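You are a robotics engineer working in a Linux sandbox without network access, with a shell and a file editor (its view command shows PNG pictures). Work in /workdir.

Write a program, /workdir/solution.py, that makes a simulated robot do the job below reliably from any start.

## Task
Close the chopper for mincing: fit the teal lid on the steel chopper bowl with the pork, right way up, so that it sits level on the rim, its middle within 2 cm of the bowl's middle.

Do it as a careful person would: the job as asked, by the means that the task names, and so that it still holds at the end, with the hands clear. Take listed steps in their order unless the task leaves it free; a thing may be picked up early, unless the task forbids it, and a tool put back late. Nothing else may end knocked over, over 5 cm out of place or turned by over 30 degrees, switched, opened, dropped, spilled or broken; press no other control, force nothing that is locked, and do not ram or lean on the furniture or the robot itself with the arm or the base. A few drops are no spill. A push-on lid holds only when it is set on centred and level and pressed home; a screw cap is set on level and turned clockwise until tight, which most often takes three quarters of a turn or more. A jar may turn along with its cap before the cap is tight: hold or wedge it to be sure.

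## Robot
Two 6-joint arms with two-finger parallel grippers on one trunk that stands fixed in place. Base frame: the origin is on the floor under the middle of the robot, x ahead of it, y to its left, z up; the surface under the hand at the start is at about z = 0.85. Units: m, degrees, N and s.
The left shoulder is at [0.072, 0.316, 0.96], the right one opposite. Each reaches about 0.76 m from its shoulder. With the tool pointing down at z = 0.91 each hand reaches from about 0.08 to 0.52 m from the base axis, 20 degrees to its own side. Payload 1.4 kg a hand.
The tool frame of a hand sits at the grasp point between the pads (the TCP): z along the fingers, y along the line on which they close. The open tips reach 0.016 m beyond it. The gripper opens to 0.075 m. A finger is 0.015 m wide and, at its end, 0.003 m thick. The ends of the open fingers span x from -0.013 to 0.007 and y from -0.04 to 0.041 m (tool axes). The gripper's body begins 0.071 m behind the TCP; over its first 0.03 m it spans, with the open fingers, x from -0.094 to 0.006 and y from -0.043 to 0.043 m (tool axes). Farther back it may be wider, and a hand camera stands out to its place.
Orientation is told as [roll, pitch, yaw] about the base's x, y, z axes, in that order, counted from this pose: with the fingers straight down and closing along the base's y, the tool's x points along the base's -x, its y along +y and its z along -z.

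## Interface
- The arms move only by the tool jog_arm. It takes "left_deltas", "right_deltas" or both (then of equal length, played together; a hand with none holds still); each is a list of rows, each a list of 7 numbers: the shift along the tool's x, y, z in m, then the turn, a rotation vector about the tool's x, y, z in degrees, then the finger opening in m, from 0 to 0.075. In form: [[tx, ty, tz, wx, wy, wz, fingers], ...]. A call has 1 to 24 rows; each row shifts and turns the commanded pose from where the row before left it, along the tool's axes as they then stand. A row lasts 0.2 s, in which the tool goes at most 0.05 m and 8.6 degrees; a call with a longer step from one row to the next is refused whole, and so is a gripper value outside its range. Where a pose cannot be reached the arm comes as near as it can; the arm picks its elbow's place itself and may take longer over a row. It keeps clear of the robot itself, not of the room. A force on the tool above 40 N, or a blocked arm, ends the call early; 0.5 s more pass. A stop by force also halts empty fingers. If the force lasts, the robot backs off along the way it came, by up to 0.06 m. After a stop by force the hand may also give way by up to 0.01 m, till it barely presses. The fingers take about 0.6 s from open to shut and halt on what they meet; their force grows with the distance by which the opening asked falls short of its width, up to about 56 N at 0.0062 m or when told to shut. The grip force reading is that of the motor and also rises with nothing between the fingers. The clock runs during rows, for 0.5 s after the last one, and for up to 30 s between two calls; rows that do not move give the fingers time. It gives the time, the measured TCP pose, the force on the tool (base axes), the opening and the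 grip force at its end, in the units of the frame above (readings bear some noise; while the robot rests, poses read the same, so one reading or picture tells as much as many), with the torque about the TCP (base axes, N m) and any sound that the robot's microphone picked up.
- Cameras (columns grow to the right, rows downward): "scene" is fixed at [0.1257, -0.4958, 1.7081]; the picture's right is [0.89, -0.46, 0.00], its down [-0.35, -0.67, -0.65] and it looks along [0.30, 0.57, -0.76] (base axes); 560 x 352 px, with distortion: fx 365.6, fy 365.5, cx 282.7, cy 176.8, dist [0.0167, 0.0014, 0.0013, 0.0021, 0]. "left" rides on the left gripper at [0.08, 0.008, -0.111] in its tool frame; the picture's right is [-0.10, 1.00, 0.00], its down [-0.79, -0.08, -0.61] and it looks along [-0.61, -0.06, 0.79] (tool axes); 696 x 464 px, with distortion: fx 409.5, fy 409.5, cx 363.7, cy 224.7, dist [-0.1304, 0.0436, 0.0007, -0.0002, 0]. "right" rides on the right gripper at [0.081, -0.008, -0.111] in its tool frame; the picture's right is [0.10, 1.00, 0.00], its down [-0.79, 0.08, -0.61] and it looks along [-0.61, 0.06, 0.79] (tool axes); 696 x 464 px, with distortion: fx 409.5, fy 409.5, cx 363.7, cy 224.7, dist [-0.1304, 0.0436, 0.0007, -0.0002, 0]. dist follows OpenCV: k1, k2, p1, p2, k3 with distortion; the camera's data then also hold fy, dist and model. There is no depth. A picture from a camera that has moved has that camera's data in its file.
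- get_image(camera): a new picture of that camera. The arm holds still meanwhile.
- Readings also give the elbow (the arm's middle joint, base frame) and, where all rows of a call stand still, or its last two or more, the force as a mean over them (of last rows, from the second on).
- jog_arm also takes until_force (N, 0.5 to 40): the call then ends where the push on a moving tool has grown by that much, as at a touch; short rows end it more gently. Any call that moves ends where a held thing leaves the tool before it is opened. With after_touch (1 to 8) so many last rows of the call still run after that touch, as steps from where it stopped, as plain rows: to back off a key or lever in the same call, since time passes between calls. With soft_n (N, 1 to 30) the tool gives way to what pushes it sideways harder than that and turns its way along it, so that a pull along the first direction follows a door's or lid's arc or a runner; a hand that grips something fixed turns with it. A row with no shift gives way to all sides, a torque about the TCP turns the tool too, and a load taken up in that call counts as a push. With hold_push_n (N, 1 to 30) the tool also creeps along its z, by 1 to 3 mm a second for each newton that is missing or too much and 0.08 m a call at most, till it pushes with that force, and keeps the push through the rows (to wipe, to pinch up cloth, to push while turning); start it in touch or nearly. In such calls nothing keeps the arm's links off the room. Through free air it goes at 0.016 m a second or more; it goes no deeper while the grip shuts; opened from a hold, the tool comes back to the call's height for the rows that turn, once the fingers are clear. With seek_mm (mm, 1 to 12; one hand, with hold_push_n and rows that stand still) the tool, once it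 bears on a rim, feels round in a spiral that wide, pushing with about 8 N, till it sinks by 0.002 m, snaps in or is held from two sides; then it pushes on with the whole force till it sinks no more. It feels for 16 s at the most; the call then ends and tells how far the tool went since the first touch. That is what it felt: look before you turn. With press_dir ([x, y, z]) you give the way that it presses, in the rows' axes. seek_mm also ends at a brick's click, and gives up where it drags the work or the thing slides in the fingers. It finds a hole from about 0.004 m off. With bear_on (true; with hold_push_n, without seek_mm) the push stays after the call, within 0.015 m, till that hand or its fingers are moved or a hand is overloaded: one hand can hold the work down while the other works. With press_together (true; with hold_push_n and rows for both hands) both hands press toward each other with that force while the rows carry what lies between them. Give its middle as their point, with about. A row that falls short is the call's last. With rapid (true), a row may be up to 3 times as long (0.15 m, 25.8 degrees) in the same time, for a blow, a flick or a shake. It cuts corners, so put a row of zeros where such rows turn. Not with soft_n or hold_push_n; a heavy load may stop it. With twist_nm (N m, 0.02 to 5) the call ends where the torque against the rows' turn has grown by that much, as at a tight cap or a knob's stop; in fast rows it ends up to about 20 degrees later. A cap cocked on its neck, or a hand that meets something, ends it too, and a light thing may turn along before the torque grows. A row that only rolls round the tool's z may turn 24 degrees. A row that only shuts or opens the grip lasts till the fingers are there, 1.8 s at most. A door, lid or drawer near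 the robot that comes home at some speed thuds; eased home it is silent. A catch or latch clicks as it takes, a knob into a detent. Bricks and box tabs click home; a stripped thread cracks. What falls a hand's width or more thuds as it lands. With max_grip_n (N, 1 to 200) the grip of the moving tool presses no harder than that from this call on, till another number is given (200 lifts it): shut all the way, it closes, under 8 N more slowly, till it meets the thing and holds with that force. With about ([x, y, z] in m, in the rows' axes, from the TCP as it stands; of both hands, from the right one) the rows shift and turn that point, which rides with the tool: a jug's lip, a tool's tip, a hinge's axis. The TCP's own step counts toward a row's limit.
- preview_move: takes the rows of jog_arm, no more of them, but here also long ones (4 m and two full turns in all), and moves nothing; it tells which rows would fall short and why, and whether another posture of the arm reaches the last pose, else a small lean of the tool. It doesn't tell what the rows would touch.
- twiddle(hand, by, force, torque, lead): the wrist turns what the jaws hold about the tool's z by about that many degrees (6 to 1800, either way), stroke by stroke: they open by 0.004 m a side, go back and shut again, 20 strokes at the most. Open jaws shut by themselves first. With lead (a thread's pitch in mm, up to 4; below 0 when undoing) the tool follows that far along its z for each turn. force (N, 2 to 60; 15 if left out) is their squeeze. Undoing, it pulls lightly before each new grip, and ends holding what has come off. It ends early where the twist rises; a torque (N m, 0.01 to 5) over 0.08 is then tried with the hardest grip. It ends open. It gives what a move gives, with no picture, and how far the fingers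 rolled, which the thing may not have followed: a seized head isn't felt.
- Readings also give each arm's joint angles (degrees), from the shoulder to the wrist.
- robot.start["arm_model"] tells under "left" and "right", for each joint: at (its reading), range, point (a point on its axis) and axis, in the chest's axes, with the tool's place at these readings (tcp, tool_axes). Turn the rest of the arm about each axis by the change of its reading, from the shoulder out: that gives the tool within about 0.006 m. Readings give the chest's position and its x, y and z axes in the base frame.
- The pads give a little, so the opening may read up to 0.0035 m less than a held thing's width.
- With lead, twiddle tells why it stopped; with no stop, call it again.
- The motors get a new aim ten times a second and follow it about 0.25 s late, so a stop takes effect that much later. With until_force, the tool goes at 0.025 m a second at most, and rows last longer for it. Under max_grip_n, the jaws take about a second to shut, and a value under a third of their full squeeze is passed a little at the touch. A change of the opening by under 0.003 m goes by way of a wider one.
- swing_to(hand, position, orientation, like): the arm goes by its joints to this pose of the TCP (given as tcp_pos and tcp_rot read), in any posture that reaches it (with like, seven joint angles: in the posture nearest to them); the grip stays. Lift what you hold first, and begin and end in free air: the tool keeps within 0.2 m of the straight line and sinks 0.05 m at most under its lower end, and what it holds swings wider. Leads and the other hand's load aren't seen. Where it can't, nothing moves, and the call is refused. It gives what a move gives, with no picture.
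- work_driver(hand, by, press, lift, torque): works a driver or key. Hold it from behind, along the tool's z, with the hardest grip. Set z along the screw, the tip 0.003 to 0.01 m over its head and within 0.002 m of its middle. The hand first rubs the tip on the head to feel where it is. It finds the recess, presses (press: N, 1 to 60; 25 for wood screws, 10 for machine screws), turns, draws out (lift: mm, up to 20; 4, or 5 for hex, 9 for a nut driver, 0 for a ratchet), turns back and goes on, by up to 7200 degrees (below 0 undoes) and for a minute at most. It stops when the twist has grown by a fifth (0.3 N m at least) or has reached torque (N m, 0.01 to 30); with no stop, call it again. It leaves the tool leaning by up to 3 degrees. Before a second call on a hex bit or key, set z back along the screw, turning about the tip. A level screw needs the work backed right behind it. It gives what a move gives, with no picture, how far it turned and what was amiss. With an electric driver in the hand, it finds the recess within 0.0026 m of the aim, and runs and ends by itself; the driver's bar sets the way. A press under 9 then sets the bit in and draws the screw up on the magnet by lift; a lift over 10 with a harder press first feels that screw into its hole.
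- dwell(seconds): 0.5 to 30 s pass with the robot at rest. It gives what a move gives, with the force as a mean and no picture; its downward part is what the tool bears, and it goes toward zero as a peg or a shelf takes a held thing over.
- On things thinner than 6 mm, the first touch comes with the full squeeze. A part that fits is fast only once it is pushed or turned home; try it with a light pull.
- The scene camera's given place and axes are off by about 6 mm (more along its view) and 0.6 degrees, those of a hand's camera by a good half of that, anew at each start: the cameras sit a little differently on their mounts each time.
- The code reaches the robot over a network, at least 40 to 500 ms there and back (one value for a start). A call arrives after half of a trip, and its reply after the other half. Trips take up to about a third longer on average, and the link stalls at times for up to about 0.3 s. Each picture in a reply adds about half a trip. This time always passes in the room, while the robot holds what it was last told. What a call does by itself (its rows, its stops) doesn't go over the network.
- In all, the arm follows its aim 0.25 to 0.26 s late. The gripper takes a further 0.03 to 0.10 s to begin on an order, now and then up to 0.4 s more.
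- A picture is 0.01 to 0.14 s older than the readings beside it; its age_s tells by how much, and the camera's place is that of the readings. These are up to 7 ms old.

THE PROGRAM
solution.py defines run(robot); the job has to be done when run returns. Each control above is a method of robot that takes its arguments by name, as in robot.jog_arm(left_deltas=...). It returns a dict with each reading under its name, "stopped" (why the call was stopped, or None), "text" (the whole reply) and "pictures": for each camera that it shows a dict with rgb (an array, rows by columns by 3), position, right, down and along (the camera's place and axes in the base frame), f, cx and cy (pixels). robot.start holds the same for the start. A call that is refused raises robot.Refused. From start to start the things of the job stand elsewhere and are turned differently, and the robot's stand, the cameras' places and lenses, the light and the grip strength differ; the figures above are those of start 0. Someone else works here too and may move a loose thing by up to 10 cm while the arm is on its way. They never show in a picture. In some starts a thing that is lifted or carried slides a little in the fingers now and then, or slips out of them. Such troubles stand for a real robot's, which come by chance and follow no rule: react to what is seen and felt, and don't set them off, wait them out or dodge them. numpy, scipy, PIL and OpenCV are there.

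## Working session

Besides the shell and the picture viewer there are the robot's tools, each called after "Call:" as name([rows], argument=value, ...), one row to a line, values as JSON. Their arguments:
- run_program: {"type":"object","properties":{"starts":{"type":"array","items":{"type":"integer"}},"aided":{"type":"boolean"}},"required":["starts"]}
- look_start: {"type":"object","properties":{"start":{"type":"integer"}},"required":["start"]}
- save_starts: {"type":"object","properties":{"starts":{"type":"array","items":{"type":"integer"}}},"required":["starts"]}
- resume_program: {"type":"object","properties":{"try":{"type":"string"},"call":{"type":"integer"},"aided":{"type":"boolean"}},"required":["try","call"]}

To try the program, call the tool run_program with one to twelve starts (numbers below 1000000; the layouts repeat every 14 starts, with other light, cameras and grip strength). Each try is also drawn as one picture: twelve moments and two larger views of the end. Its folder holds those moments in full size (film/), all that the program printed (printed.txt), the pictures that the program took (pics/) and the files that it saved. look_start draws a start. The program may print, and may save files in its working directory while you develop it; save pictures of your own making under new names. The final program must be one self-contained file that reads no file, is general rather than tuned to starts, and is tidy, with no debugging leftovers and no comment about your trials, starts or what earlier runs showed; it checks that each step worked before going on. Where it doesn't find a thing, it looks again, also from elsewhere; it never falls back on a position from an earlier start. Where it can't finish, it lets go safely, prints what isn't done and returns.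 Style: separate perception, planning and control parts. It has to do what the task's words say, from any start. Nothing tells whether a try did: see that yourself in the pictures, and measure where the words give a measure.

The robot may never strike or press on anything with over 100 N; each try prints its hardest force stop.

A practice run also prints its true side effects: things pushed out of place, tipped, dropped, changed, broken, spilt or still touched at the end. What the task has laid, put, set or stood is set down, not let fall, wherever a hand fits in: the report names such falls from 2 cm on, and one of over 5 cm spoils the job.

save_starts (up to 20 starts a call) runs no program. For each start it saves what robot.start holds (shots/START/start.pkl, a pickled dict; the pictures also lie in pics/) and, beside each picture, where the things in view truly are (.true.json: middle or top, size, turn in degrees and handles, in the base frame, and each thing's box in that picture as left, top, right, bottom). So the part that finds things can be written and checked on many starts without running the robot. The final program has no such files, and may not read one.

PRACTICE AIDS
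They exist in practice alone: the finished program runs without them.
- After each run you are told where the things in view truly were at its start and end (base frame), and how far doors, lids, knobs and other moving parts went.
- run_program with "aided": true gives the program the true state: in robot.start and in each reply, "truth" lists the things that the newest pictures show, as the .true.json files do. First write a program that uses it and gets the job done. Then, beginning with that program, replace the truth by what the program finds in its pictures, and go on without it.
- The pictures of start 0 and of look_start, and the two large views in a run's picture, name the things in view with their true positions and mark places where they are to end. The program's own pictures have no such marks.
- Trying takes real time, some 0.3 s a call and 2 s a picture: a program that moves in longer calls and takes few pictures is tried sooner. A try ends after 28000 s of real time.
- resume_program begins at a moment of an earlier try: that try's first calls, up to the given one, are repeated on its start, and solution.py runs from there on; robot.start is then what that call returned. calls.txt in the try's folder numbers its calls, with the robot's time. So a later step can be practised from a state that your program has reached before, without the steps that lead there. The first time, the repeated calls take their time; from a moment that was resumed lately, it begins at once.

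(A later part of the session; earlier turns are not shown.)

View /workdir/v/s100_moved.png

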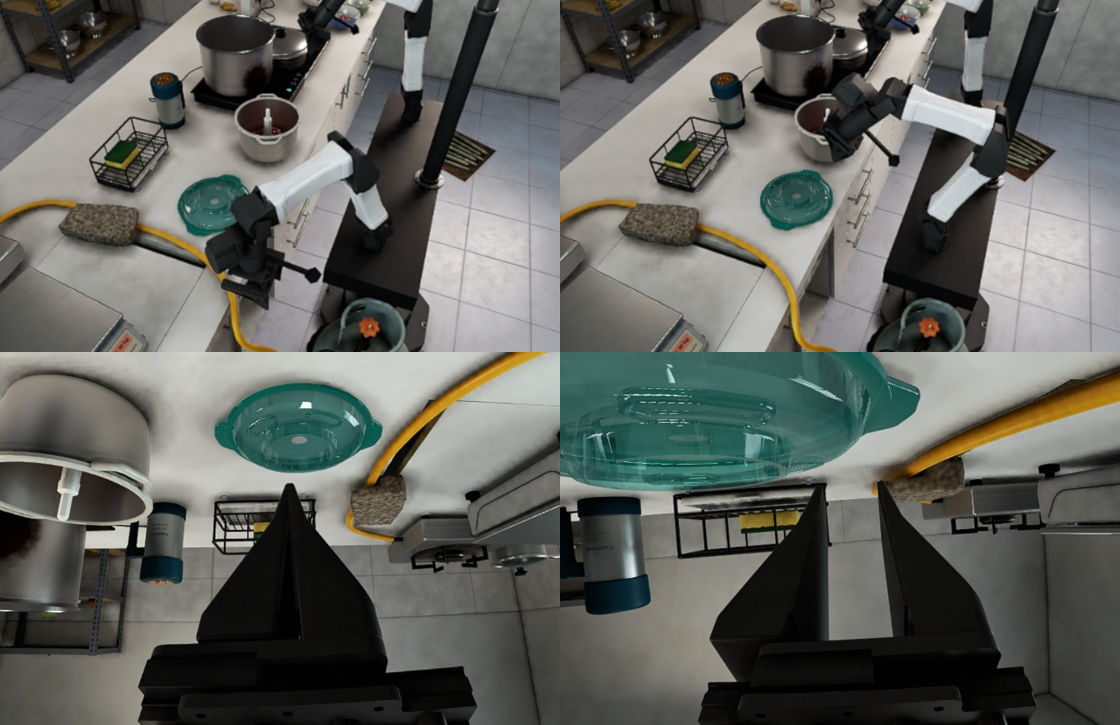

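View /workdir/runs/020_start106/film.png

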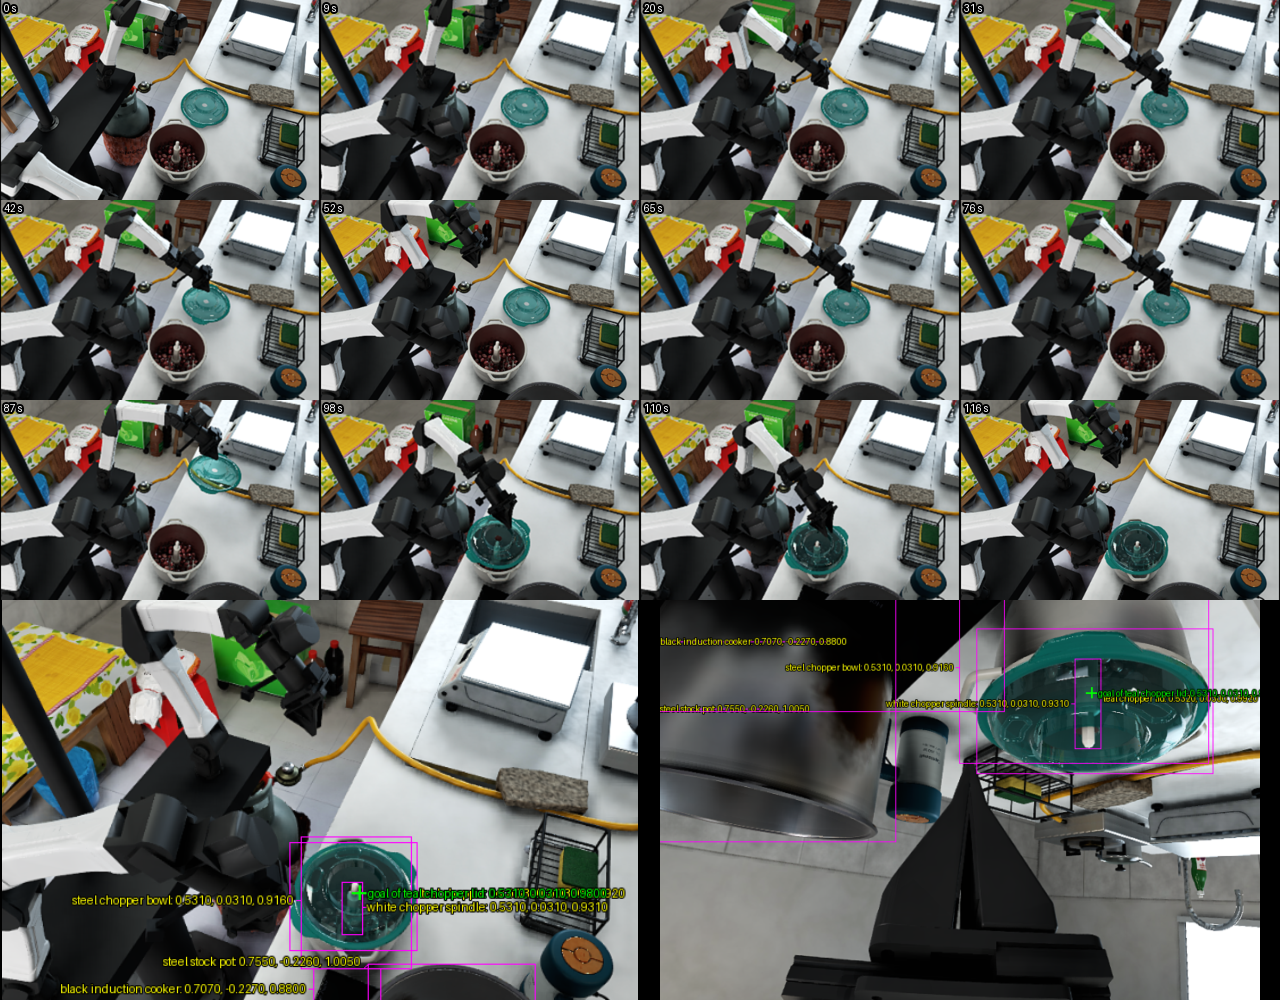

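Call:
run_program(starts=[112,113,1202,2315,3428,4541,5654,6767,7880,8993,10106,11219])

```text
start 112: the program ran to its end; ended at 102 s after 57 calls; force stops 0; side effects: none; picture: runs/021_start112/film.png
truly, at the start (base frame, m): teal chopper lid middle [0.564, 0.332, 0.871], turned -90.0 degrees; chopper bowl rim top [0.531, 0.031, 0.98], turned -90.0 degrees; cooker more key middle [0.553, -0.303, 0.91], slid to -0.0 (shut 0.0, open 0.002); cooker power key middle [0.553, -0.336, 0.91], slid to -0.0 (shut 0.0, open 0.002); black induction cooker middle [0.707, -0.227, 0.88], turned -90.0 degrees; shallow steel pan middle [0.688, -0.498, 0.896], turned -90.0 degrees; domed steel lid middle [0.688, -0.498, 0.963], turned -90.0 degrees; white chopper spindle middle [0.531, 0.031, 0.931], turned -90.0 degrees; steel chopper bowl middle [0.531, 0.031, 0.916], turned -66.0 degrees; steel stock pot middle [0.755, -0.226, 1.005], turned -90.0 degrees; yellow gas hose middle [0.64, 0.554, 0.827]; top left drawer unit drawer middle [0.682, -0.075, 0.721], slid to 0.0 (shut 0.0, open 0.495); dark steel tray middle [0.705, -0.569, 0.858], turned -90.0 degrees
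truly, at the end (base frame, m): teal chopper lid middle [0.533, 0.032, 0.992], turned -124.0 degrees; chopper bowl rim top [0.531, 0.031, 0.98], turned -90.0 degrees; cooker less key middle [0.553, -0.272, 0.91], slid to -0.0 (shut 0.0, open 0.002); cooker more key middle [0.553, -0.303, 0.91], slid to -0.0 (shut 0.0, open 0.002); steel chopper bowl middle [0.531, 0.031, 0.916], turned -66.0 degrees; white chopper spindle middle [0.531, 0.031, 0.931], turned -90.0 degrees; cooker power key middle [0.553, -0.336, 0.91], slid to -0.0 (shut 0.0, open 0.002); steel stock pot middle [0.755, -0.226, 1.005], turned -90.0 degrees; black induction cooker middle [0.707, -0.227, 0.88], turned -90.0 degrees
truly, parts that move: cooker more key slides from 0 (shut) to 2 (open) mm: -0 at the start, -0 to -0 on the way, -0 at the end; cooker power key slides from 0 (shut) to 2 (open) mm: -0 at the start, -0 to -0 on the way, -0 at the end; top left drawer unit drawer slides from 0 (shut) to 495 (open) mm: 0 at the start, 0 to 0 on the way, 0 at the end; cooker less key slides from 0 (shut) to 2 (open) mm: -0 at the start, -0 to -0 on the way, -0 at the end; pulse key slides from 0 (shut) to 3 (open) mm: -0 at the start, -0 to -0 on the way, -0 at the end; round middle key slides from 0 (shut) to 3 (open) mm: -0 at the start, -0 to -0 on the way, -0 at the end; crescent key slides from 0 (shut) to 3 (open) mm: -0 at the start, -0 to -0 on the way, -0 at the end
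The chopper is closed: the lid lies 2.4 mm off centre, -0.2 mm above its seat and tilted by 0.9 degrees.

start 113: the program ran to its end; ended at 98 s after 74 calls; force stops 0; side effects: none; picture: runs/021_start113/film.png
truly, at the start (base frame, m): teal chopper lid middle [0.523, 0.331, 0.871], turned -90.0 degrees; chopper bowl rim top [0.481, 0.031, 0.98], turned -90.0 degrees; cooker more key middle [0.503, -0.303, 0.91], slid to -0.0 (shut 0.0, open 0.002); cooker less key middle [0.503, -0.272, 0.91], slid to -0.0 (shut 0.0, open 0.002); black induction cooker middle [0.657, -0.227, 0.88], turned -90.0 degrees; shallow steel pan middle [0.638, -0.498, 0.896], turned -90.0 degrees; steel stock pot middle [0.705, -0.226, 1.005], turned -90.0 degrees; white chopper spindle middle [0.481, 0.031, 0.931], turned -90.0 degrees; steel chopper bowl middle [0.481, 0.031, 0.916], turned -66.0 degrees; orange gas valve middle [0.013, 0.438, 0.655], turned to 0.0 degrees (shut 0.0, open 180.0); yellow gas hose middle [0.59, 0.554, 0.827]; dark steel tray middle [0.655, -0.569, 0.858], turned -90.0 degrees; second left drawer unit drawer middle [0.632, -0.075, 0.579], slid to 0.0 (shut 0.0, open 0.495)
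truly, at the end (base frame, m): teal chopper lid middle [0.483, 0.031, 0.992], turned -105.0 degrees; chopper bowl rim top [0.481, 0.031, 0.98], turned -90.0 degrees; steel chopper bowl middle [0.481, 0.031, 0.916], turned -66.0 degrees; white chopper spindle middle [0.481, 0.031, 0.931], turned -90.0 degrees; steel stock pot middle [0.705, -0.226, 1.005], turned -90.0 degrees; black induction cooker middle [0.657, -0.227, 0.88], turned -90.0 degrees; yellow gas hose middle [0.59, 0.554, 0.827]; domed steel lid middle [0.638, -0.498, 0.963], turned -90.0 degrees
truly, parts that move: cooker more key slides from 0 (shut) to 2 (open) mm: -0 at the start, -0 to -0 on the way, -0 at the end; cooker less key slides from 0 (shut) to 2 (open) mm: -0 at the start, -0 to -0 on the way, -0 at the end; orange gas valve turns from 0 (shut) to 180 (open) degrees: 0 at the start, 0 to 0 on the way, 0 at the end; second left drawer unit drawer slides from 0 (shut) to 495 (open) mm: 0 at the start, 0 to 0 on the way, 0 at the end; crescent key slides from 0 (shut) to 3 (open) mm: -0 at the start, -0 to -0 on the way, -0 at the end; interlock pin slides from 0 (shut) to 5 (open) mm: -0 at the start, -0 to -0 on the way, -0 at the end
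Trouble: the lid is not where it was.
The chopper is closed: the lid lies 2.3 mm off centre, 0.0 mm above its seat and tilted by 0.4 degrees.

start 1202: the program ran to its end; ended at 130 s after 87 calls; force stops 0; side effects: none; picture: runs/021_start1202/film.png
truly, at the start (base frame, m): teal chopper lid middle [0.596, 0.384, 0.871], turned -90.0 degrees; chopper bowl rim top [0.531, 0.081, 0.98], turned -90.0 degrees; orange gas valve middle [0.063, 0.488, 0.655], turned to 0.0 degrees (shut 0.0, open 180.0); shallow steel pan middle [0.688, -0.448, 0.896], turned -90.0 degrees; domed steel lid middle [0.688, -0.448, 0.963], turned -90.0 degrees; black induction cooker middle [0.707, -0.177, 0.88], turned -90.0 degrees; dark steel tray middle [0.705, -0.519, 0.858], turned -90.0 degrees; steel stock pot middle [0.755, -0.176, 1.005], turned -90.0 degrees; dark red dishcloth middle [0.617, -0.632, 0.86], its own corners [[0.556, -0.567, 0.857], [0.555, -0.692, 0.857], [0.56, -0.695, 0.863], [0.559, -0.57, 0.863]], 52% lying open; white chopper spindle middle [0.531, 0.081, 0.931], turned -90.0 degrees; steel chopper bowl middle [0.531, 0.081, 0.916], turned -66.0 degrees; yellow gas hose middle [0.64, 0.604, 0.827]; top left drawer unit drawer middle [0.682, -0.025, 0.721], slid to 0.0 (shut 0.0, open 0.495)
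truly, at the end (base frame, m): teal chopper lid middle [0.532, 0.081, 0.992], turned -146.0 degrees; chopper bowl rim top [0.531, 0.081, 0.98], turned -90.0 degrees; steel chopper bowl middle [0.531, 0.081, 0.916], turned -66.0 degrees; white chopper spindle middle [0.531, 0.081, 0.931], turned -90.0 degrees; steel stock pot middle [0.755, -0.176, 1.005], turned -90.0 degrees; black induction cooker middle [0.707, -0.177, 0.88], turned -90.0 degrees
truly, parts that move: orange gas valve turns from 0 (shut) to 180 (open) degrees: 0 at the start, 0 to 0 on the way, 0 at the end; top left drawer unit drawer slides from 0 (shut) to 495 (open) mm: 0 at the start, 0 to 0 on the way, 0 at the end; pulse key slides from 0 (shut) to 3 (open) mm: -0 at the start, -0 to -0 on the way, -0 at the end; round middle key slides from 0 (shut) to 3 (open) mm: -0 at the start, -0 to -0 on the way, -0 at the end; crescent key slides from 0 (shut) to 3 (open) mm: -0 at the start, -0 to -0 on the way, -0 at the end; interlock pin slides from 0 (shut) to 5 (open) mm: -0 at the start, -0 to -0 on the way, -0 at the end
Trouble: stopped in row 9 (left hand): the held thing left the tool; the commanded pose is now the measured one.
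The chopper is closed: the lid lies 1.0 mm off centre, -0.5 mm above its seat and tilted by 0.6 degrees.

start 2315: the program ran to its end; ended at 79 s after 62 calls; force stops 0; side effects: none; picture: runs/021_start2315/film.png
truly, at the start (base frame, m): teal chopper lid middle [0.625, 0.291, 0.871], turned -90.0 degrees; chopper bowl rim top [0.581, -0.019, 0.98], turned -90.0 degrees; cooker less key middle [0.603, -0.322, 0.91], slid to -0.0 (shut 0.0, open 0.002); cooker more key middle [0.603, -0.353, 0.91], slid to -0.0 (shut 0.0, open 0.002); cooker power key middle [0.603, -0.386, 0.91], slid to -0.0 (shut 0.0, open 0.002); white chopper spindle middle [0.581, -0.019, 0.931], turned -90.0 degrees; steel chopper bowl middle [0.581, -0.019, 0.916], turned -66.0 degrees; black induction cooker middle [0.757, -0.277, 0.88], turned -90.0 degrees; yellow gas hose middle [0.69, 0.504, 0.827]; top left drawer unit drawer middle [0.732, -0.125, 0.721], slid to 0.0 (shut 0.0, open 0.495); steel stock pot middle [0.805, -0.276, 1.005], turned -90.0 degrees; shallow steel pan middle [0.738, -0.548, 0.896], turned -90.0 degrees; domed steel lid middle [0.738, -0.548, 0.963], turned -90.0 degrees; cereal bowl middle [0.642, 0.315, 0.524], turned -98.0 degrees
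truly, at the end (base frame, m): teal chopper lid middle [0.583, -0.02, 0.992], turned -127.0 degrees; chopper bowl rim top [0.581, -0.019, 0.98], turned -90.0 degrees; cooker less key middle [0.603, -0.322, 0.91], slid to -0.0 (shut 0.0, open 0.002); cooker more key middle [0.603, -0.353, 0.91], slid to -0.0 (shut 0.0, open 0.002); steel chopper bowl middle [0.581, -0.019, 0.916], turned -66.0 degrees; white chopper spindle middle [0.581, -0.019, 0.931], turned -90.0 degrees; cooker power key middle [0.603, -0.386, 0.91], slid to -0.0 (shut 0.0, open 0.002); steel stock pot middle [0.805, -0.276, 1.005], turned -90.0 degrees; black induction cooker middle [0.757, -0.277, 0.88], turned -90.0 degrees
truly, parts that move: cooker less key slides from 0 (shut) to 2 (open) mm: -0 at the start, -0 to -0 on the way, -0 at the end; cooker more key slides from 0 (shut) to 2 (open) mm: -0 at the start, -0 to -0 on the way, -0 at the end; cooker power key slides from 0 (shut) to 2 (open) mm: -0 at the start, -0 to -0 on the way, -0 at the end; top left drawer unit drawer slides from 0 (shut) to 495 (open) mm: 0 at the start, 0 to 0 on the way, 0 at the end; pulse key slides from 0 (shut) to 3 (open) mm: -0 at the start, -0 to -0 on the way, -0 at the end; round middle key slides from 0 (shut) to 3 (open) mm: -0 at the start, -0 to -0 on the way, -0 at the end; crescent key slides from 0 (shut) to 3 (open) mm: -0 at the start, -0 to -0 on the way, -0 at the end; interlock pin slides from 0 (shut) to 5 (open) mm: -0 at the start, -0 to -0 on the way, -0 at the end
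The chopper is closed: the lid lies 1.9 mm off centre, 0.4 mm above its seat and tilted by 0.4 degrees.

start 3428: the program ran to its end; ended at 94 s after 62 calls; force stops 0; side effects: none; picture: runs/021_start3428/film.png
truly, at the start (base frame, m): teal chopper lid middle [0.596, 0.384, 0.871], turned -90.0 degrees; chopper bowl rim top [0.531, 0.081, 0.98], turned -90.0 degrees; cooker power key middle [0.553, -0.286, 0.91], slid to -0.0 (shut 0.0, open 0.002); cooker more key middle [0.553, -0.253, 0.91], slid to -0.0 (shut 0.0, open 0.002); shallow steel pan middle [0.688, -0.448, 0.896], turned -90.0 degrees; domed steel lid middle [0.688, -0.448, 0.963], turned -90.0 degrees; black induction cooker middle [0.707, -0.177, 0.88], turned -90.0 degrees; dark steel tray middle [0.705, -0.519, 0.858], turned -90.0 degrees; steel stock pot middle [0.755, -0.176, 1.005], turned -90.0 degrees; dark red dishcloth middle [0.617, -0.632, 0.86], its own corners [[0.556, -0.567, 0.857], [0.555, -0.692, 0.857], [0.56, -0.695, 0.863], [0.559, -0.57, 0.863]], 52% lying open; white chopper spindle middle [0.531, 0.081, 0.931], turned -90.0 degrees; steel chopper bowl middle [0.531, 0.081, 0.916], turned -66.0 degrees; yellow gas hose middle [0.64, 0.604, 0.827]; top left drawer unit drawer middle [0.682, -0.025, 0.721], slid to 0.0 (shut 0.0, open 0.495)
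truly, at the end (base frame, m): teal chopper lid middle [0.531, 0.081, 0.992], turned -121.0 degrees; chopper bowl rim top [0.531, 0.081, 0.98], turned -90.0 degrees; cooker less key middle [0.553, -0.222, 0.91], slid to -0.0 (shut 0.0, open 0.002); cooker more key middle [0.553, -0.253, 0.91], slid to -0.0 (shut 0.0, open 0.002); cooker power key middle [0.553, -0.286, 0.91], slid to -0.0 (shut 0.0, open 0.002); steel chopper bowl middle [0.531, 0.081, 0.916], turned -66.0 degrees; white chopper spindle middle [0.53, 0.08, 0.931], turned -90.0 degrees; steel stock pot middle [0.755, -0.176, 1.005], turned -90.0 degrees; black induction cooker middle [0.707, -0.177, 0.88], turned -90.0 degrees; domed steel lid middle [0.688, -0.448, 0.963], turned -90.0 degrees
truly, parts that move: cooker power key slides from 0 (shut) to 2 (open) mm: -0 at the start, -0 to -0 on the way, -0 at the end; cooker more key slides from 0 (shut) to 2 (open) mm: -0 at the start, -0 to -0 on the way, -0 at the end; top left drawer unit drawer slides from 0 (shut) to 495 (open) mm: 0 at the start, 0 to 0 on the way, 0 at the end; cooker less key slides from 0 (shut) to 2 (open) mm: -0 at the start, -0 to -0 on the way, -0 at the end; pulse key slides from 0 (shut) to 3 (open) mm: -0 at the start, -0 to -0 on the way, -0 at the end; round middle key slides from 0 (shut) to 3 (open) mm: -0 at the start, -0 to -0 on the way, -0 at the end; crescent key slides from 0 (shut) to 3 (open) mm: -0 at the start, -0 to -0 on the way, -0 at the end; interlock pin slides from 0 (shut) to 5 (open) mm: -0 at the start, -0 to -0 on the way, -0 at the end
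The chopper is closed: the lid lies 0.4 mm off centre, -0.8 mm above its seat and tilted by 0.9 degrees.

start 4541: the program ran to its end; ended at 158 s after 104 calls; force stops 0; side effects: none; picture: runs/021_start4541/film.png
truly, at the start (base frame, m): teal chopper lid middle [0.625, 0.291, 0.871], turned -90.0 degrees; chopper bowl rim top [0.581, -0.019, 0.98], turned -90.0 degrees; white chopper spindle middle [0.581, -0.019, 0.931], turned -90.0 degrees; steel chopper bowl middle [0.581, -0.019, 0.916], turned -66.0 degrees; black induction cooker middle [0.757, -0.277, 0.88], turned -90.0 degrees; yellow gas hose middle [0.69, 0.504, 0.827]; orange gas valve middle [0.113, 0.388, 0.655], turned to 0.0 degrees (shut 0.0, open 180.0); top left drawer unit drawer middle [0.732, -0.125, 0.721], slid to 0.0 (shut 0.0, open 0.495); shallow steel pan middle [0.738, -0.548, 0.896], turned -90.0 degrees; steel stock pot middle [0.805, -0.276, 1.005], turned -90.0 degrees; cereal bowl middle [0.642, 0.315, 0.524], turned -98.0 degrees
truly, at the end (base frame, m): teal chopper lid middle [0.58, -0.019, 0.992], turned -101.0 degrees; chopper bowl rim top [0.581, -0.019, 0.98], turned -90.0 degrees; steel chopper bowl middle [0.581, -0.019, 0.916], turned -66.0 degrees; cooker less key middle [0.603, -0.322, 0.91], slid to -0.0 (shut 0.0, open 0.002); white chopper spindle middle [0.581, -0.019, 0.931], turned -90.0 degrees; cooker more key middle [0.603, -0.353, 0.91], slid to -0.0 (shut 0.0, open 0.002); steel stock pot middle [0.805, -0.276, 1.005], turned -90.0 degrees; black induction cooker middle [0.757, -0.277, 0.88], turned -90.0 degrees
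truly, parts that move: orange gas valve turns from 0 (shut) to 180 (open) degrees: 0 at the start, 0 to 0 on the way, 0 at the end; top left drawer unit drawer slides from 0 (shut) to 495 (open) mm: 0 at the start, 0 to 0 on the way, 0 at the end; pulse key slides from 0 (shut) to 3 (open) mm: -0 at the start, -0 to -0 on the way, -0 at the end; round middle key slides from 0 (shut) to 3 (open) mm: -0 at the start, -0 to -0 on the way, -0 at the end; crescent key slides from 0 (shut) to 3 (open) mm: -0 at the start, -0 to -0 on the way, -0 at the end; cooker less key slides from 0 (shut) to 2 (open) mm: -0 at the start, -0 to -0 on the way, -0 at the end; cooker more key slides from 0 (shut) to 2 (open) mm: -0 at the start, -0 to -0 on the way, -0 at the end; interlock pin slides from 0 (shut) to 5 (open) mm: -0 at the start, -0 to -0 on the way, -0 at the end
Trouble: the lid has left the fingers.
The chopper is closed: the lid lies 1.7 mm off centre, 0.9 mm above its seat and tilted by 0.3 degrees.

start 5654: the program ran to its end; ended at 116 s after 66 calls; force stops 0; side effects: none; picture: runs/021_start5654/film.png
truly, at the start (base frame, m): teal chopper lid middle [0.596, 0.384, 0.871], turned -90.0 degrees; chopper bowl rim top [0.531, 0.081, 0.98], turned -90.0 degrees; orange gas valve middle [0.063, 0.488, 0.655], turned to 0.0 degrees (shut 0.0, open 180.0); shallow steel pan middle [0.688, -0.448, 0.896], turned -90.0 degrees; domed steel lid middle [0.688, -0.448, 0.963], turned -90.0 degrees; black induction cooker middle [0.707, -0.177, 0.88], turned -90.0 degrees; dark steel tray middle [0.705, -0.519, 0.858], turned -90.0 degrees; steel stock pot middle [0.755, -0.176, 1.005], turned -90.0 degrees; dark red dishcloth middle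 [0.617, -0.632, 0.86], its own corners [[0.556, -0.567, 0.857], [0.555, -0.692, 0.857], [0.56, -0.695, 0.863], [0.559, -0.57, 0.863]], 52% lying open; white chopper spindle middle [0.531, 0.081, 0.931], turned -90.0 degrees; steel chopper bowl middle [0.531, 0.081, 0.916], turned -66.0 degrees; yellow gas hose middle [0.64, 0.604, 0.827]; top left drawer unit drawer middle [0.682, -0.025, 0.721], slid to 0.0 (shut 0.0, open 0.495)
truly, at the end (base frame, m): teal chopper lid middle [0.53, 0.08, 0.992], turned -120.0 degrees; chopper bowl rim top [0.531, 0.081, 0.98], turned -90.0 degrees; steel chopper bowl middle [0.531, 0.081, 0.916], turned -66.0 degrees; white chopper spindle middle [0.531, 0.081, 0.931], turned -90.0 degrees; steel stock pot middle [0.755, -0.176, 1.005], turned -90.0 degrees; black induction cooker middle [0.707, -0.177, 0.88], turned -90.0 degrees; domed steel lid middle [0.688, -0.448, 0.963], turned -90.0 degrees
truly, parts that move: orange gas valve turns from 0 (shut) to 180 (open) degrees: 0 at the start, 0 to 0 on the way, 0 at the end; top left drawer unit drawer slides from 0 (shut) to 495 (open) mm: 0 at the start, 0 to 0 on the way, 0 at the end; pulse key slides from 0 (shut) to 3 (open) mm: -0 at the start, -0 to -0 on the way, -0 at the end; round middle key slides from 0 (shut) to 3 (open) mm: -0 at the start, -0 to -0 on the way, -0 at the end; crescent key slides from 0 (shut) to 3 (open) mm: -0 at the start, -0 to -0 on the way, -0 at the end
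The chopper is closed: the lid lies 1.0 mm off centre, -0.1 mm above its seat and tilted by 0.4 degrees.

start 6767: the program ran to its end; ended at 90 s after 70 calls; force stops 0; side effects: none; picture: runs/021_start6767/film.png
truly, at the start (base frame, m): teal chopper lid middle [0.625, 0.291, 0.871], turned -90.0 degrees; chopper bowl rim top [0.581, -0.019, 0.98], turned -90.0 degrees; white chopper spindle middle [0.581, -0.019, 0.931], turned -90.0 degrees; steel chopper bowl middle [0.581, -0.019, 0.916], turned -66.0 degrees; black induction cooker middle [0.757, -0.277, 0.88], turned -90.0 degrees; yellow gas hose middle [0.69, 0.504, 0.827]; orange gas valve middle [0.113, 0.388, 0.655], turned to 0.0 degrees (shut 0.0, open 180.0); top left drawer unit drawer middle [0.732, -0.125, 0.721], slid to 0.0 (shut 0.0, open 0.495); shallow steel pan middle [0.738, -0.548, 0.896], turned -90.0 degrees; steel stock pot middle [0.805, -0.276, 1.005], turned -90.0 degrees; domed steel lid middle [0.738, -0.548, 0.963], turned -90.0 degrees; cereal bowl middle [0.642, 0.315, 0.524], turned -98.0 degrees
truly, at the end (base frame, m): teal chopper lid middle [0.581, -0.02, 0.992], turned -111.0 degrees; chopper bowl rim top [0.581, -0.019, 0.98], turned -90.0 degrees; cooker less key middle [0.603, -0.322, 0.91], slid to -0.0 (shut 0.0, open 0.002); steel chopper bowl middle [0.581, -0.019, 0.916], turned -66.0 degrees; cooker more key middle [0.603, -0.353, 0.91], slid to -0.0 (shut 0.0, open 0.002); white chopper spindle middle [0.581, -0.019, 0.931], turned -90.0 degrees; steel stock pot middle [0.805, -0.276, 1.005], turned -90.0 degrees; black induction cooker middle [0.757, -0.277, 0.88], turned -90.0 degrees
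truly, parts that move: orange gas valve turns from 0 (shut) to 180 (open) degrees: 0 at the start, 0 to 0 on the way, 0 at the end; top left drawer unit drawer slides from 0 (shut) to 495 (open) mm: 0 at the start, 0 to 0 on the way, 0 at the end; cooker less key slides from 0 (shut) to 2 (open) mm: -0 at the start, -0 to -0 on the way, -0 at the end; cooker more key slides from 0 (shut) to 2 (open) mm: -0 at the start, -0 to -0 on the way, -0 at the end; cooker power key slides from 0 (shut) to 2 (open) mm: -0 at the start, -0 to -0 on the way, -0 at the end; pulse key slides from 0 (shut) to 3 (open) mm: -0 at the start, -0 to -0 on the way, -0 at the end; round middle key slides from 0 (shut) to 3 (open) mm: -0 at the start, -0 to -0 on the way, -0 at the end; crescent key slides from 0 (shut) to 3 (open) mm: -0 at the start, -0 to -0 on the way, -0 at the end
The chopper is closed: the lid lies 2.0 mm off centre, 0.5 mm above its seat and tilted by 0.6 degrees.

start 7880: the program ran to its end; ended at 89 s after 64 calls; force stops 0; side effects: none; picture: runs/021_start7880/film.png
truly, at the start (base frame, m): teal chopper lid middle [0.596, 0.384, 0.871], turned -90.0 degrees; chopper bowl rim top [0.531, 0.081, 0.98], turned -90.0 degrees; orange gas valve middle [0.063, 0.488, 0.655], turned to 0.0 degrees (shut 0.0, open 180.0); shallow steel pan middle [0.688, -0.448, 0.896], turned -90.0 degrees; domed steel lid middle [0.688, -0.448, 0.963], turned -90.0 degrees; black induction cooker middle [0.707, -0.177, 0.88], turned -90.0 degrees; dark steel tray middle [0.705, -0.519, 0.858], turned -90.0 degrees; steel stock pot middle [0.755, -0.176, 1.005], turned -90.0 degrees; dark red dishcloth middle [0.617, -0.632, 0.86], its own corners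 [[0.556, -0.567, 0.857], [0.555, -0.692, 0.857], [0.56, -0.695, 0.863], [0.559, -0.57, 0.863]], 52% lying open; white chopper spindle middle [0.531, 0.081, 0.931], turned -90.0 degrees; steel chopper bowl middle [0.531, 0.081, 0.916], turned -66.0 degrees; yellow gas hose middle [0.64, 0.604, 0.827]; top left drawer unit drawer middle [0.682, -0.025, 0.721], slid to 0.0 (shut 0.0, open 0.495)
truly, at the end (base frame, m): teal chopper lid middle [0.531, 0.08, 0.992], turned -113.0 degrees; chopper bowl rim top [0.531, 0.081, 0.98], turned -90.0 degrees; steel chopper bowl middle [0.531, 0.081, 0.916], turned -66.0 degrees; white chopper spindle middle [0.531, 0.081, 0.931], turned -90.0 degrees; steel stock pot middle [0.755, -0.176, 1.005], turned -90.0 degrees; black induction cooker middle [0.707, -0.177, 0.88], turned -90.0 degrees; domed steel lid middle [0.688, -0.448, 0.963], turned -90.0 degrees
truly, parts that move: orange gas valve turns from 0 (shut) to 180 (open) degrees: 0 at the start, 0 to 0 on the way, 0 at the end; top left drawer unit drawer slides from 0 (shut) to 495 (open) mm: 0 at the start, 0 to 0 on the way, 0 at the end; pulse key slides from 0 (shut) to 3 (open) mm: -0 at the start, -0 to -0 on the way, -0 at the end; round middle key slides from 0 (shut) to 3 (open) mm: -0 at the start, -0 to -0 on the way, -0 at the end; crescent key slides from 0 (shut) to 3 (open) mm: -0 at the start, -0 to -0 on the way, -0 at the end
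The chopper is closed: the lid lies 1.4 mm off centre, 0.2 mm above its seat and tilted by 0.5 degrees.

start 8993: the program ran to its end; ended at 104 s after 65 calls; force stops 0; side effects: none; picture: runs/021_start8993/film.png
truly, at the start (base frame, m): teal chopper lid middle [0.625, 0.291, 0.871], turned -90.0 degrees; chopper bowl rim top [0.581, -0.019, 0.98], turned -90.0 degrees; white chopper spindle middle [0.581, -0.019, 0.931], turned -90.0 degrees; steel chopper bowl middle [0.581, -0.019, 0.916], turned -66.0 degrees; black induction cooker middle [0.757, -0.277, 0.88], turned -90.0 degrees; yellow gas hose middle [0.69, 0.504, 0.827]; orange gas valve middle [0.113, 0.388, 0.655], turned to 0.0 degrees (shut 0.0, open 180.0); top left drawer unit drawer middle [0.732, -0.125, 0.721], slid to 0.0 (shut 0.0, open 0.495); shallow steel pan middle [0.738, -0.548, 0.896], turned -90.0 degrees; steel stock pot middle [0.805, -0.276, 1.005], turned -90.0 degrees; cereal bowl middle [0.642, 0.315, 0.524], turned -98.0 degrees
truly, at the end (base frame, m): teal chopper lid middle [0.582, -0.018, 0.992], turned -125.0 degrees; chopper bowl rim top [0.581, -0.019, 0.98], turned -90.0 degrees; cooker less key middle [0.603, -0.322, 0.91], slid to -0.0 (shut 0.0, open 0.002); steel chopper bowl middle [0.581, -0.019, 0.916], turned -66.0 degrees; white chopper spindle middle [0.581, -0.019, 0.931], turned -90.0 degrees; steel stock pot middle [0.805, -0.276, 1.005], turned -90.0 degrees; black induction cooker middle [0.757, -0.277, 0.88], turned -90.0 degrees
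truly, parts that move: orange gas valve turns from 0 (shut) to 180 (open) degrees: 0 at the start, 0 to 0 on the way, 0 at the end; top left drawer unit drawer slides from 0 (shut) to 495 (open) mm: 0 at the start, 0 to 0 on the way, 0 at the end; cooker less key slides from 0 (shut) to 2 (open) mm: -0 at the start, -0 to -0 on the way, -0 at the end; cooker more key slides from 0 (shut) to 2 (open) mm: -0 at the start, -0 to -0 on the way, -0 at the end
The chopper is closed: the lid lies 1.3 mm off centre, 0.7 mm above its seat and tilted by 0.1 degrees.

start 10106: the program ran to its end; ended at 90 s after 65 calls; force stops 0; side effects: none; picture: runs/021_start10106/film.png
truly, at the start (base frame, m): teal chopper lid middle [0.596, 0.384, 0.871], turned -90.0 degrees; chopper bowl rim top [0.531, 0.081, 0.98], turned -90.0 degrees; orange gas valve middle [0.063, 0.488, 0.655], turned to 0.0 degrees (shut 0.0, open 180.0); shallow steel pan middle [0.688, -0.448, 0.896], turned -90.0 degrees; black induction cooker middle [0.707, -0.177, 0.88], turned -90.0 degrees; dark steel tray middle [0.705, -0.519, 0.858], turned -90.0 degrees; steel stock pot middle [0.755, -0.176, 1.005], turned -90.0 degrees; dark red dishcloth middle [0.617, -0.632, 0.86], its own corners [[0.556, -0.567, 0.857], [0.555, -0.692, 0.857], [0.56, -0.695, 0.863], [0.559, -0.57, 0.863]], 52% lying open; white chopper spindle middle [0.531, 0.081, 0.931], turned -90.0 degrees; steel chopper bowl middle [0.531, 0.081, 0.916], turned -66.0 degrees; yellow gas hose middle [0.64, 0.604, 0.827]; top left drawer unit drawer middle [0.682, -0.025, 0.721], slid to 0.0 (shut 0.0, open 0.495)
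truly, at the end (base frame, m): teal chopper lid middle [0.53, 0.082, 0.992], turned -120.0 degrees; chopper bowl rim top [0.531, 0.081, 0.98], turned -90.0 degrees; steel chopper bowl middle [0.531, 0.081, 0.916], turned -66.0 degrees; white chopper spindle middle [0.531, 0.081, 0.931], turned -90.0 degrees; steel stock pot middle [0.755, -0.176, 1.005], turned -90.0 degrees; black induction cooker middle [0.707, -0.177, 0.88], turned -90.0 degrees; domed steel lid middle [0.688, -0.448, 0.963], turned -90.0 degrees
truly, parts that move: orange gas valve turns from 0 (shut) to 180 (open) degrees: 0 at the start, 0 to 0 on the way, 0 at the end; top left drawer unit drawer slides from 0 (shut) to 495 (open) mm: 0 at the start, 0 to 0 on the way, 0 at the end; pulse key slides from 0 (shut) to 3 (open) mm: -0 at the start, -0 to -0 on the way, -0 at the end; round middle key slides from 0 (shut) to 3 (open) mm: -0 at the start, -0 to -0 on the way, -0 at the end; crescent key slides from 0 (shut) to 3 (open) mm: -0 at the start, -0 to -0 on the way, -0 at the end; interlock pin slides from 0 (shut) to 5 (open) mm: -0 at the start, -0 to -0 on the way, -0 at the end
The chopper is closed: the lid lies 0.4 mm off centre, -0.2 mm above its seat and tilted by 0.6 degrees.

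start 11219: the program ran to its end; ended at 107 s after 68 calls; force stops 0; side effects: none; picture: runs/021_start11219/film.png
truly, at the start (base frame, m): teal chopper lid middle [0.625, 0.291, 0.871], turned -90.0 degrees; chopper bowl rim top [0.581, -0.019, 0.98], turned -90.0 degrees; white chopper spindle middle [0.581, -0.019, 0.931], turned -90.0 degrees; steel chopper bowl middle [0.581, -0.019, 0.916], turned -66.0 degrees; yellow gas hose middle [0.69, 0.504, 0.827]; black induction cooker middle [0.757, -0.277, 0.88], turned -90.0 degrees; top left drawer unit drawer middle [0.732, -0.125, 0.721], slid to 0.0 (shut 0.0, open 0.495); shallow steel pan middle [0.738, -0.548, 0.896], turned -90.0 degrees; steel stock pot middle [0.805, -0.276, 1.005], turned -90.0 degrees; domed steel lid middle [0.738, -0.548, 0.963], turned -90.0 degrees; cereal bowl middle [0.642, 0.315, 0.524], turned -98.0 degrees
truly, at the end (base frame, m): teal chopper lid middle [0.582, -0.018, 0.992], turned -129.0 degrees; chopper bowl rim top [0.581, -0.019, 0.98], turned -90.0 degrees; cooker less key middle [0.603, -0.322, 0.91], slid to -0.0 (shut 0.0, open 0.002); steel chopper bowl middle [0.581, -0.019, 0.916], turned -66.0 degrees; white chopper spindle middle [0.581, -0.019, 0.931], turned -90.0 degrees; steel stock pot middle [0.805, -0.276, 1.005], turned -90.0 degrees; black induction cooker middle [0.757, -0.277, 0.88], turned -90.0 degrees
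truly, parts that move: top left drawer unit drawer slides from 0 (shut) to 495 (open) mm: 0 at the start, 0 to 0 on the way, 0 at the end; cooker less key slides from 0 (shut) to 2 (open) mm: -0 at the start, -0 to -0 on the way, -0 at the end; cooker more key slides from 0 (shut) to 2 (open) mm: -0 at the start, -0 to -0 on the way, -0 at the end; pulse key slides from 0 (shut) to 3 (open) mm: -0 at the start, -0 to -0 on the way, -0 at the end; round middle key slides from 0 (shut) to 3 (open) mm: -0 at the start, -0 to -0 on the way, -0 at the end; crescent key slides from 0 (shut) to 3 (open) mm: -0 at the start, -0 to -0 on the way, -0 at the end
The chopper is closed: the lid lies 0.7 mm off centre, 0.7 mm above its seat and tilted by 0.1 degrees.
```

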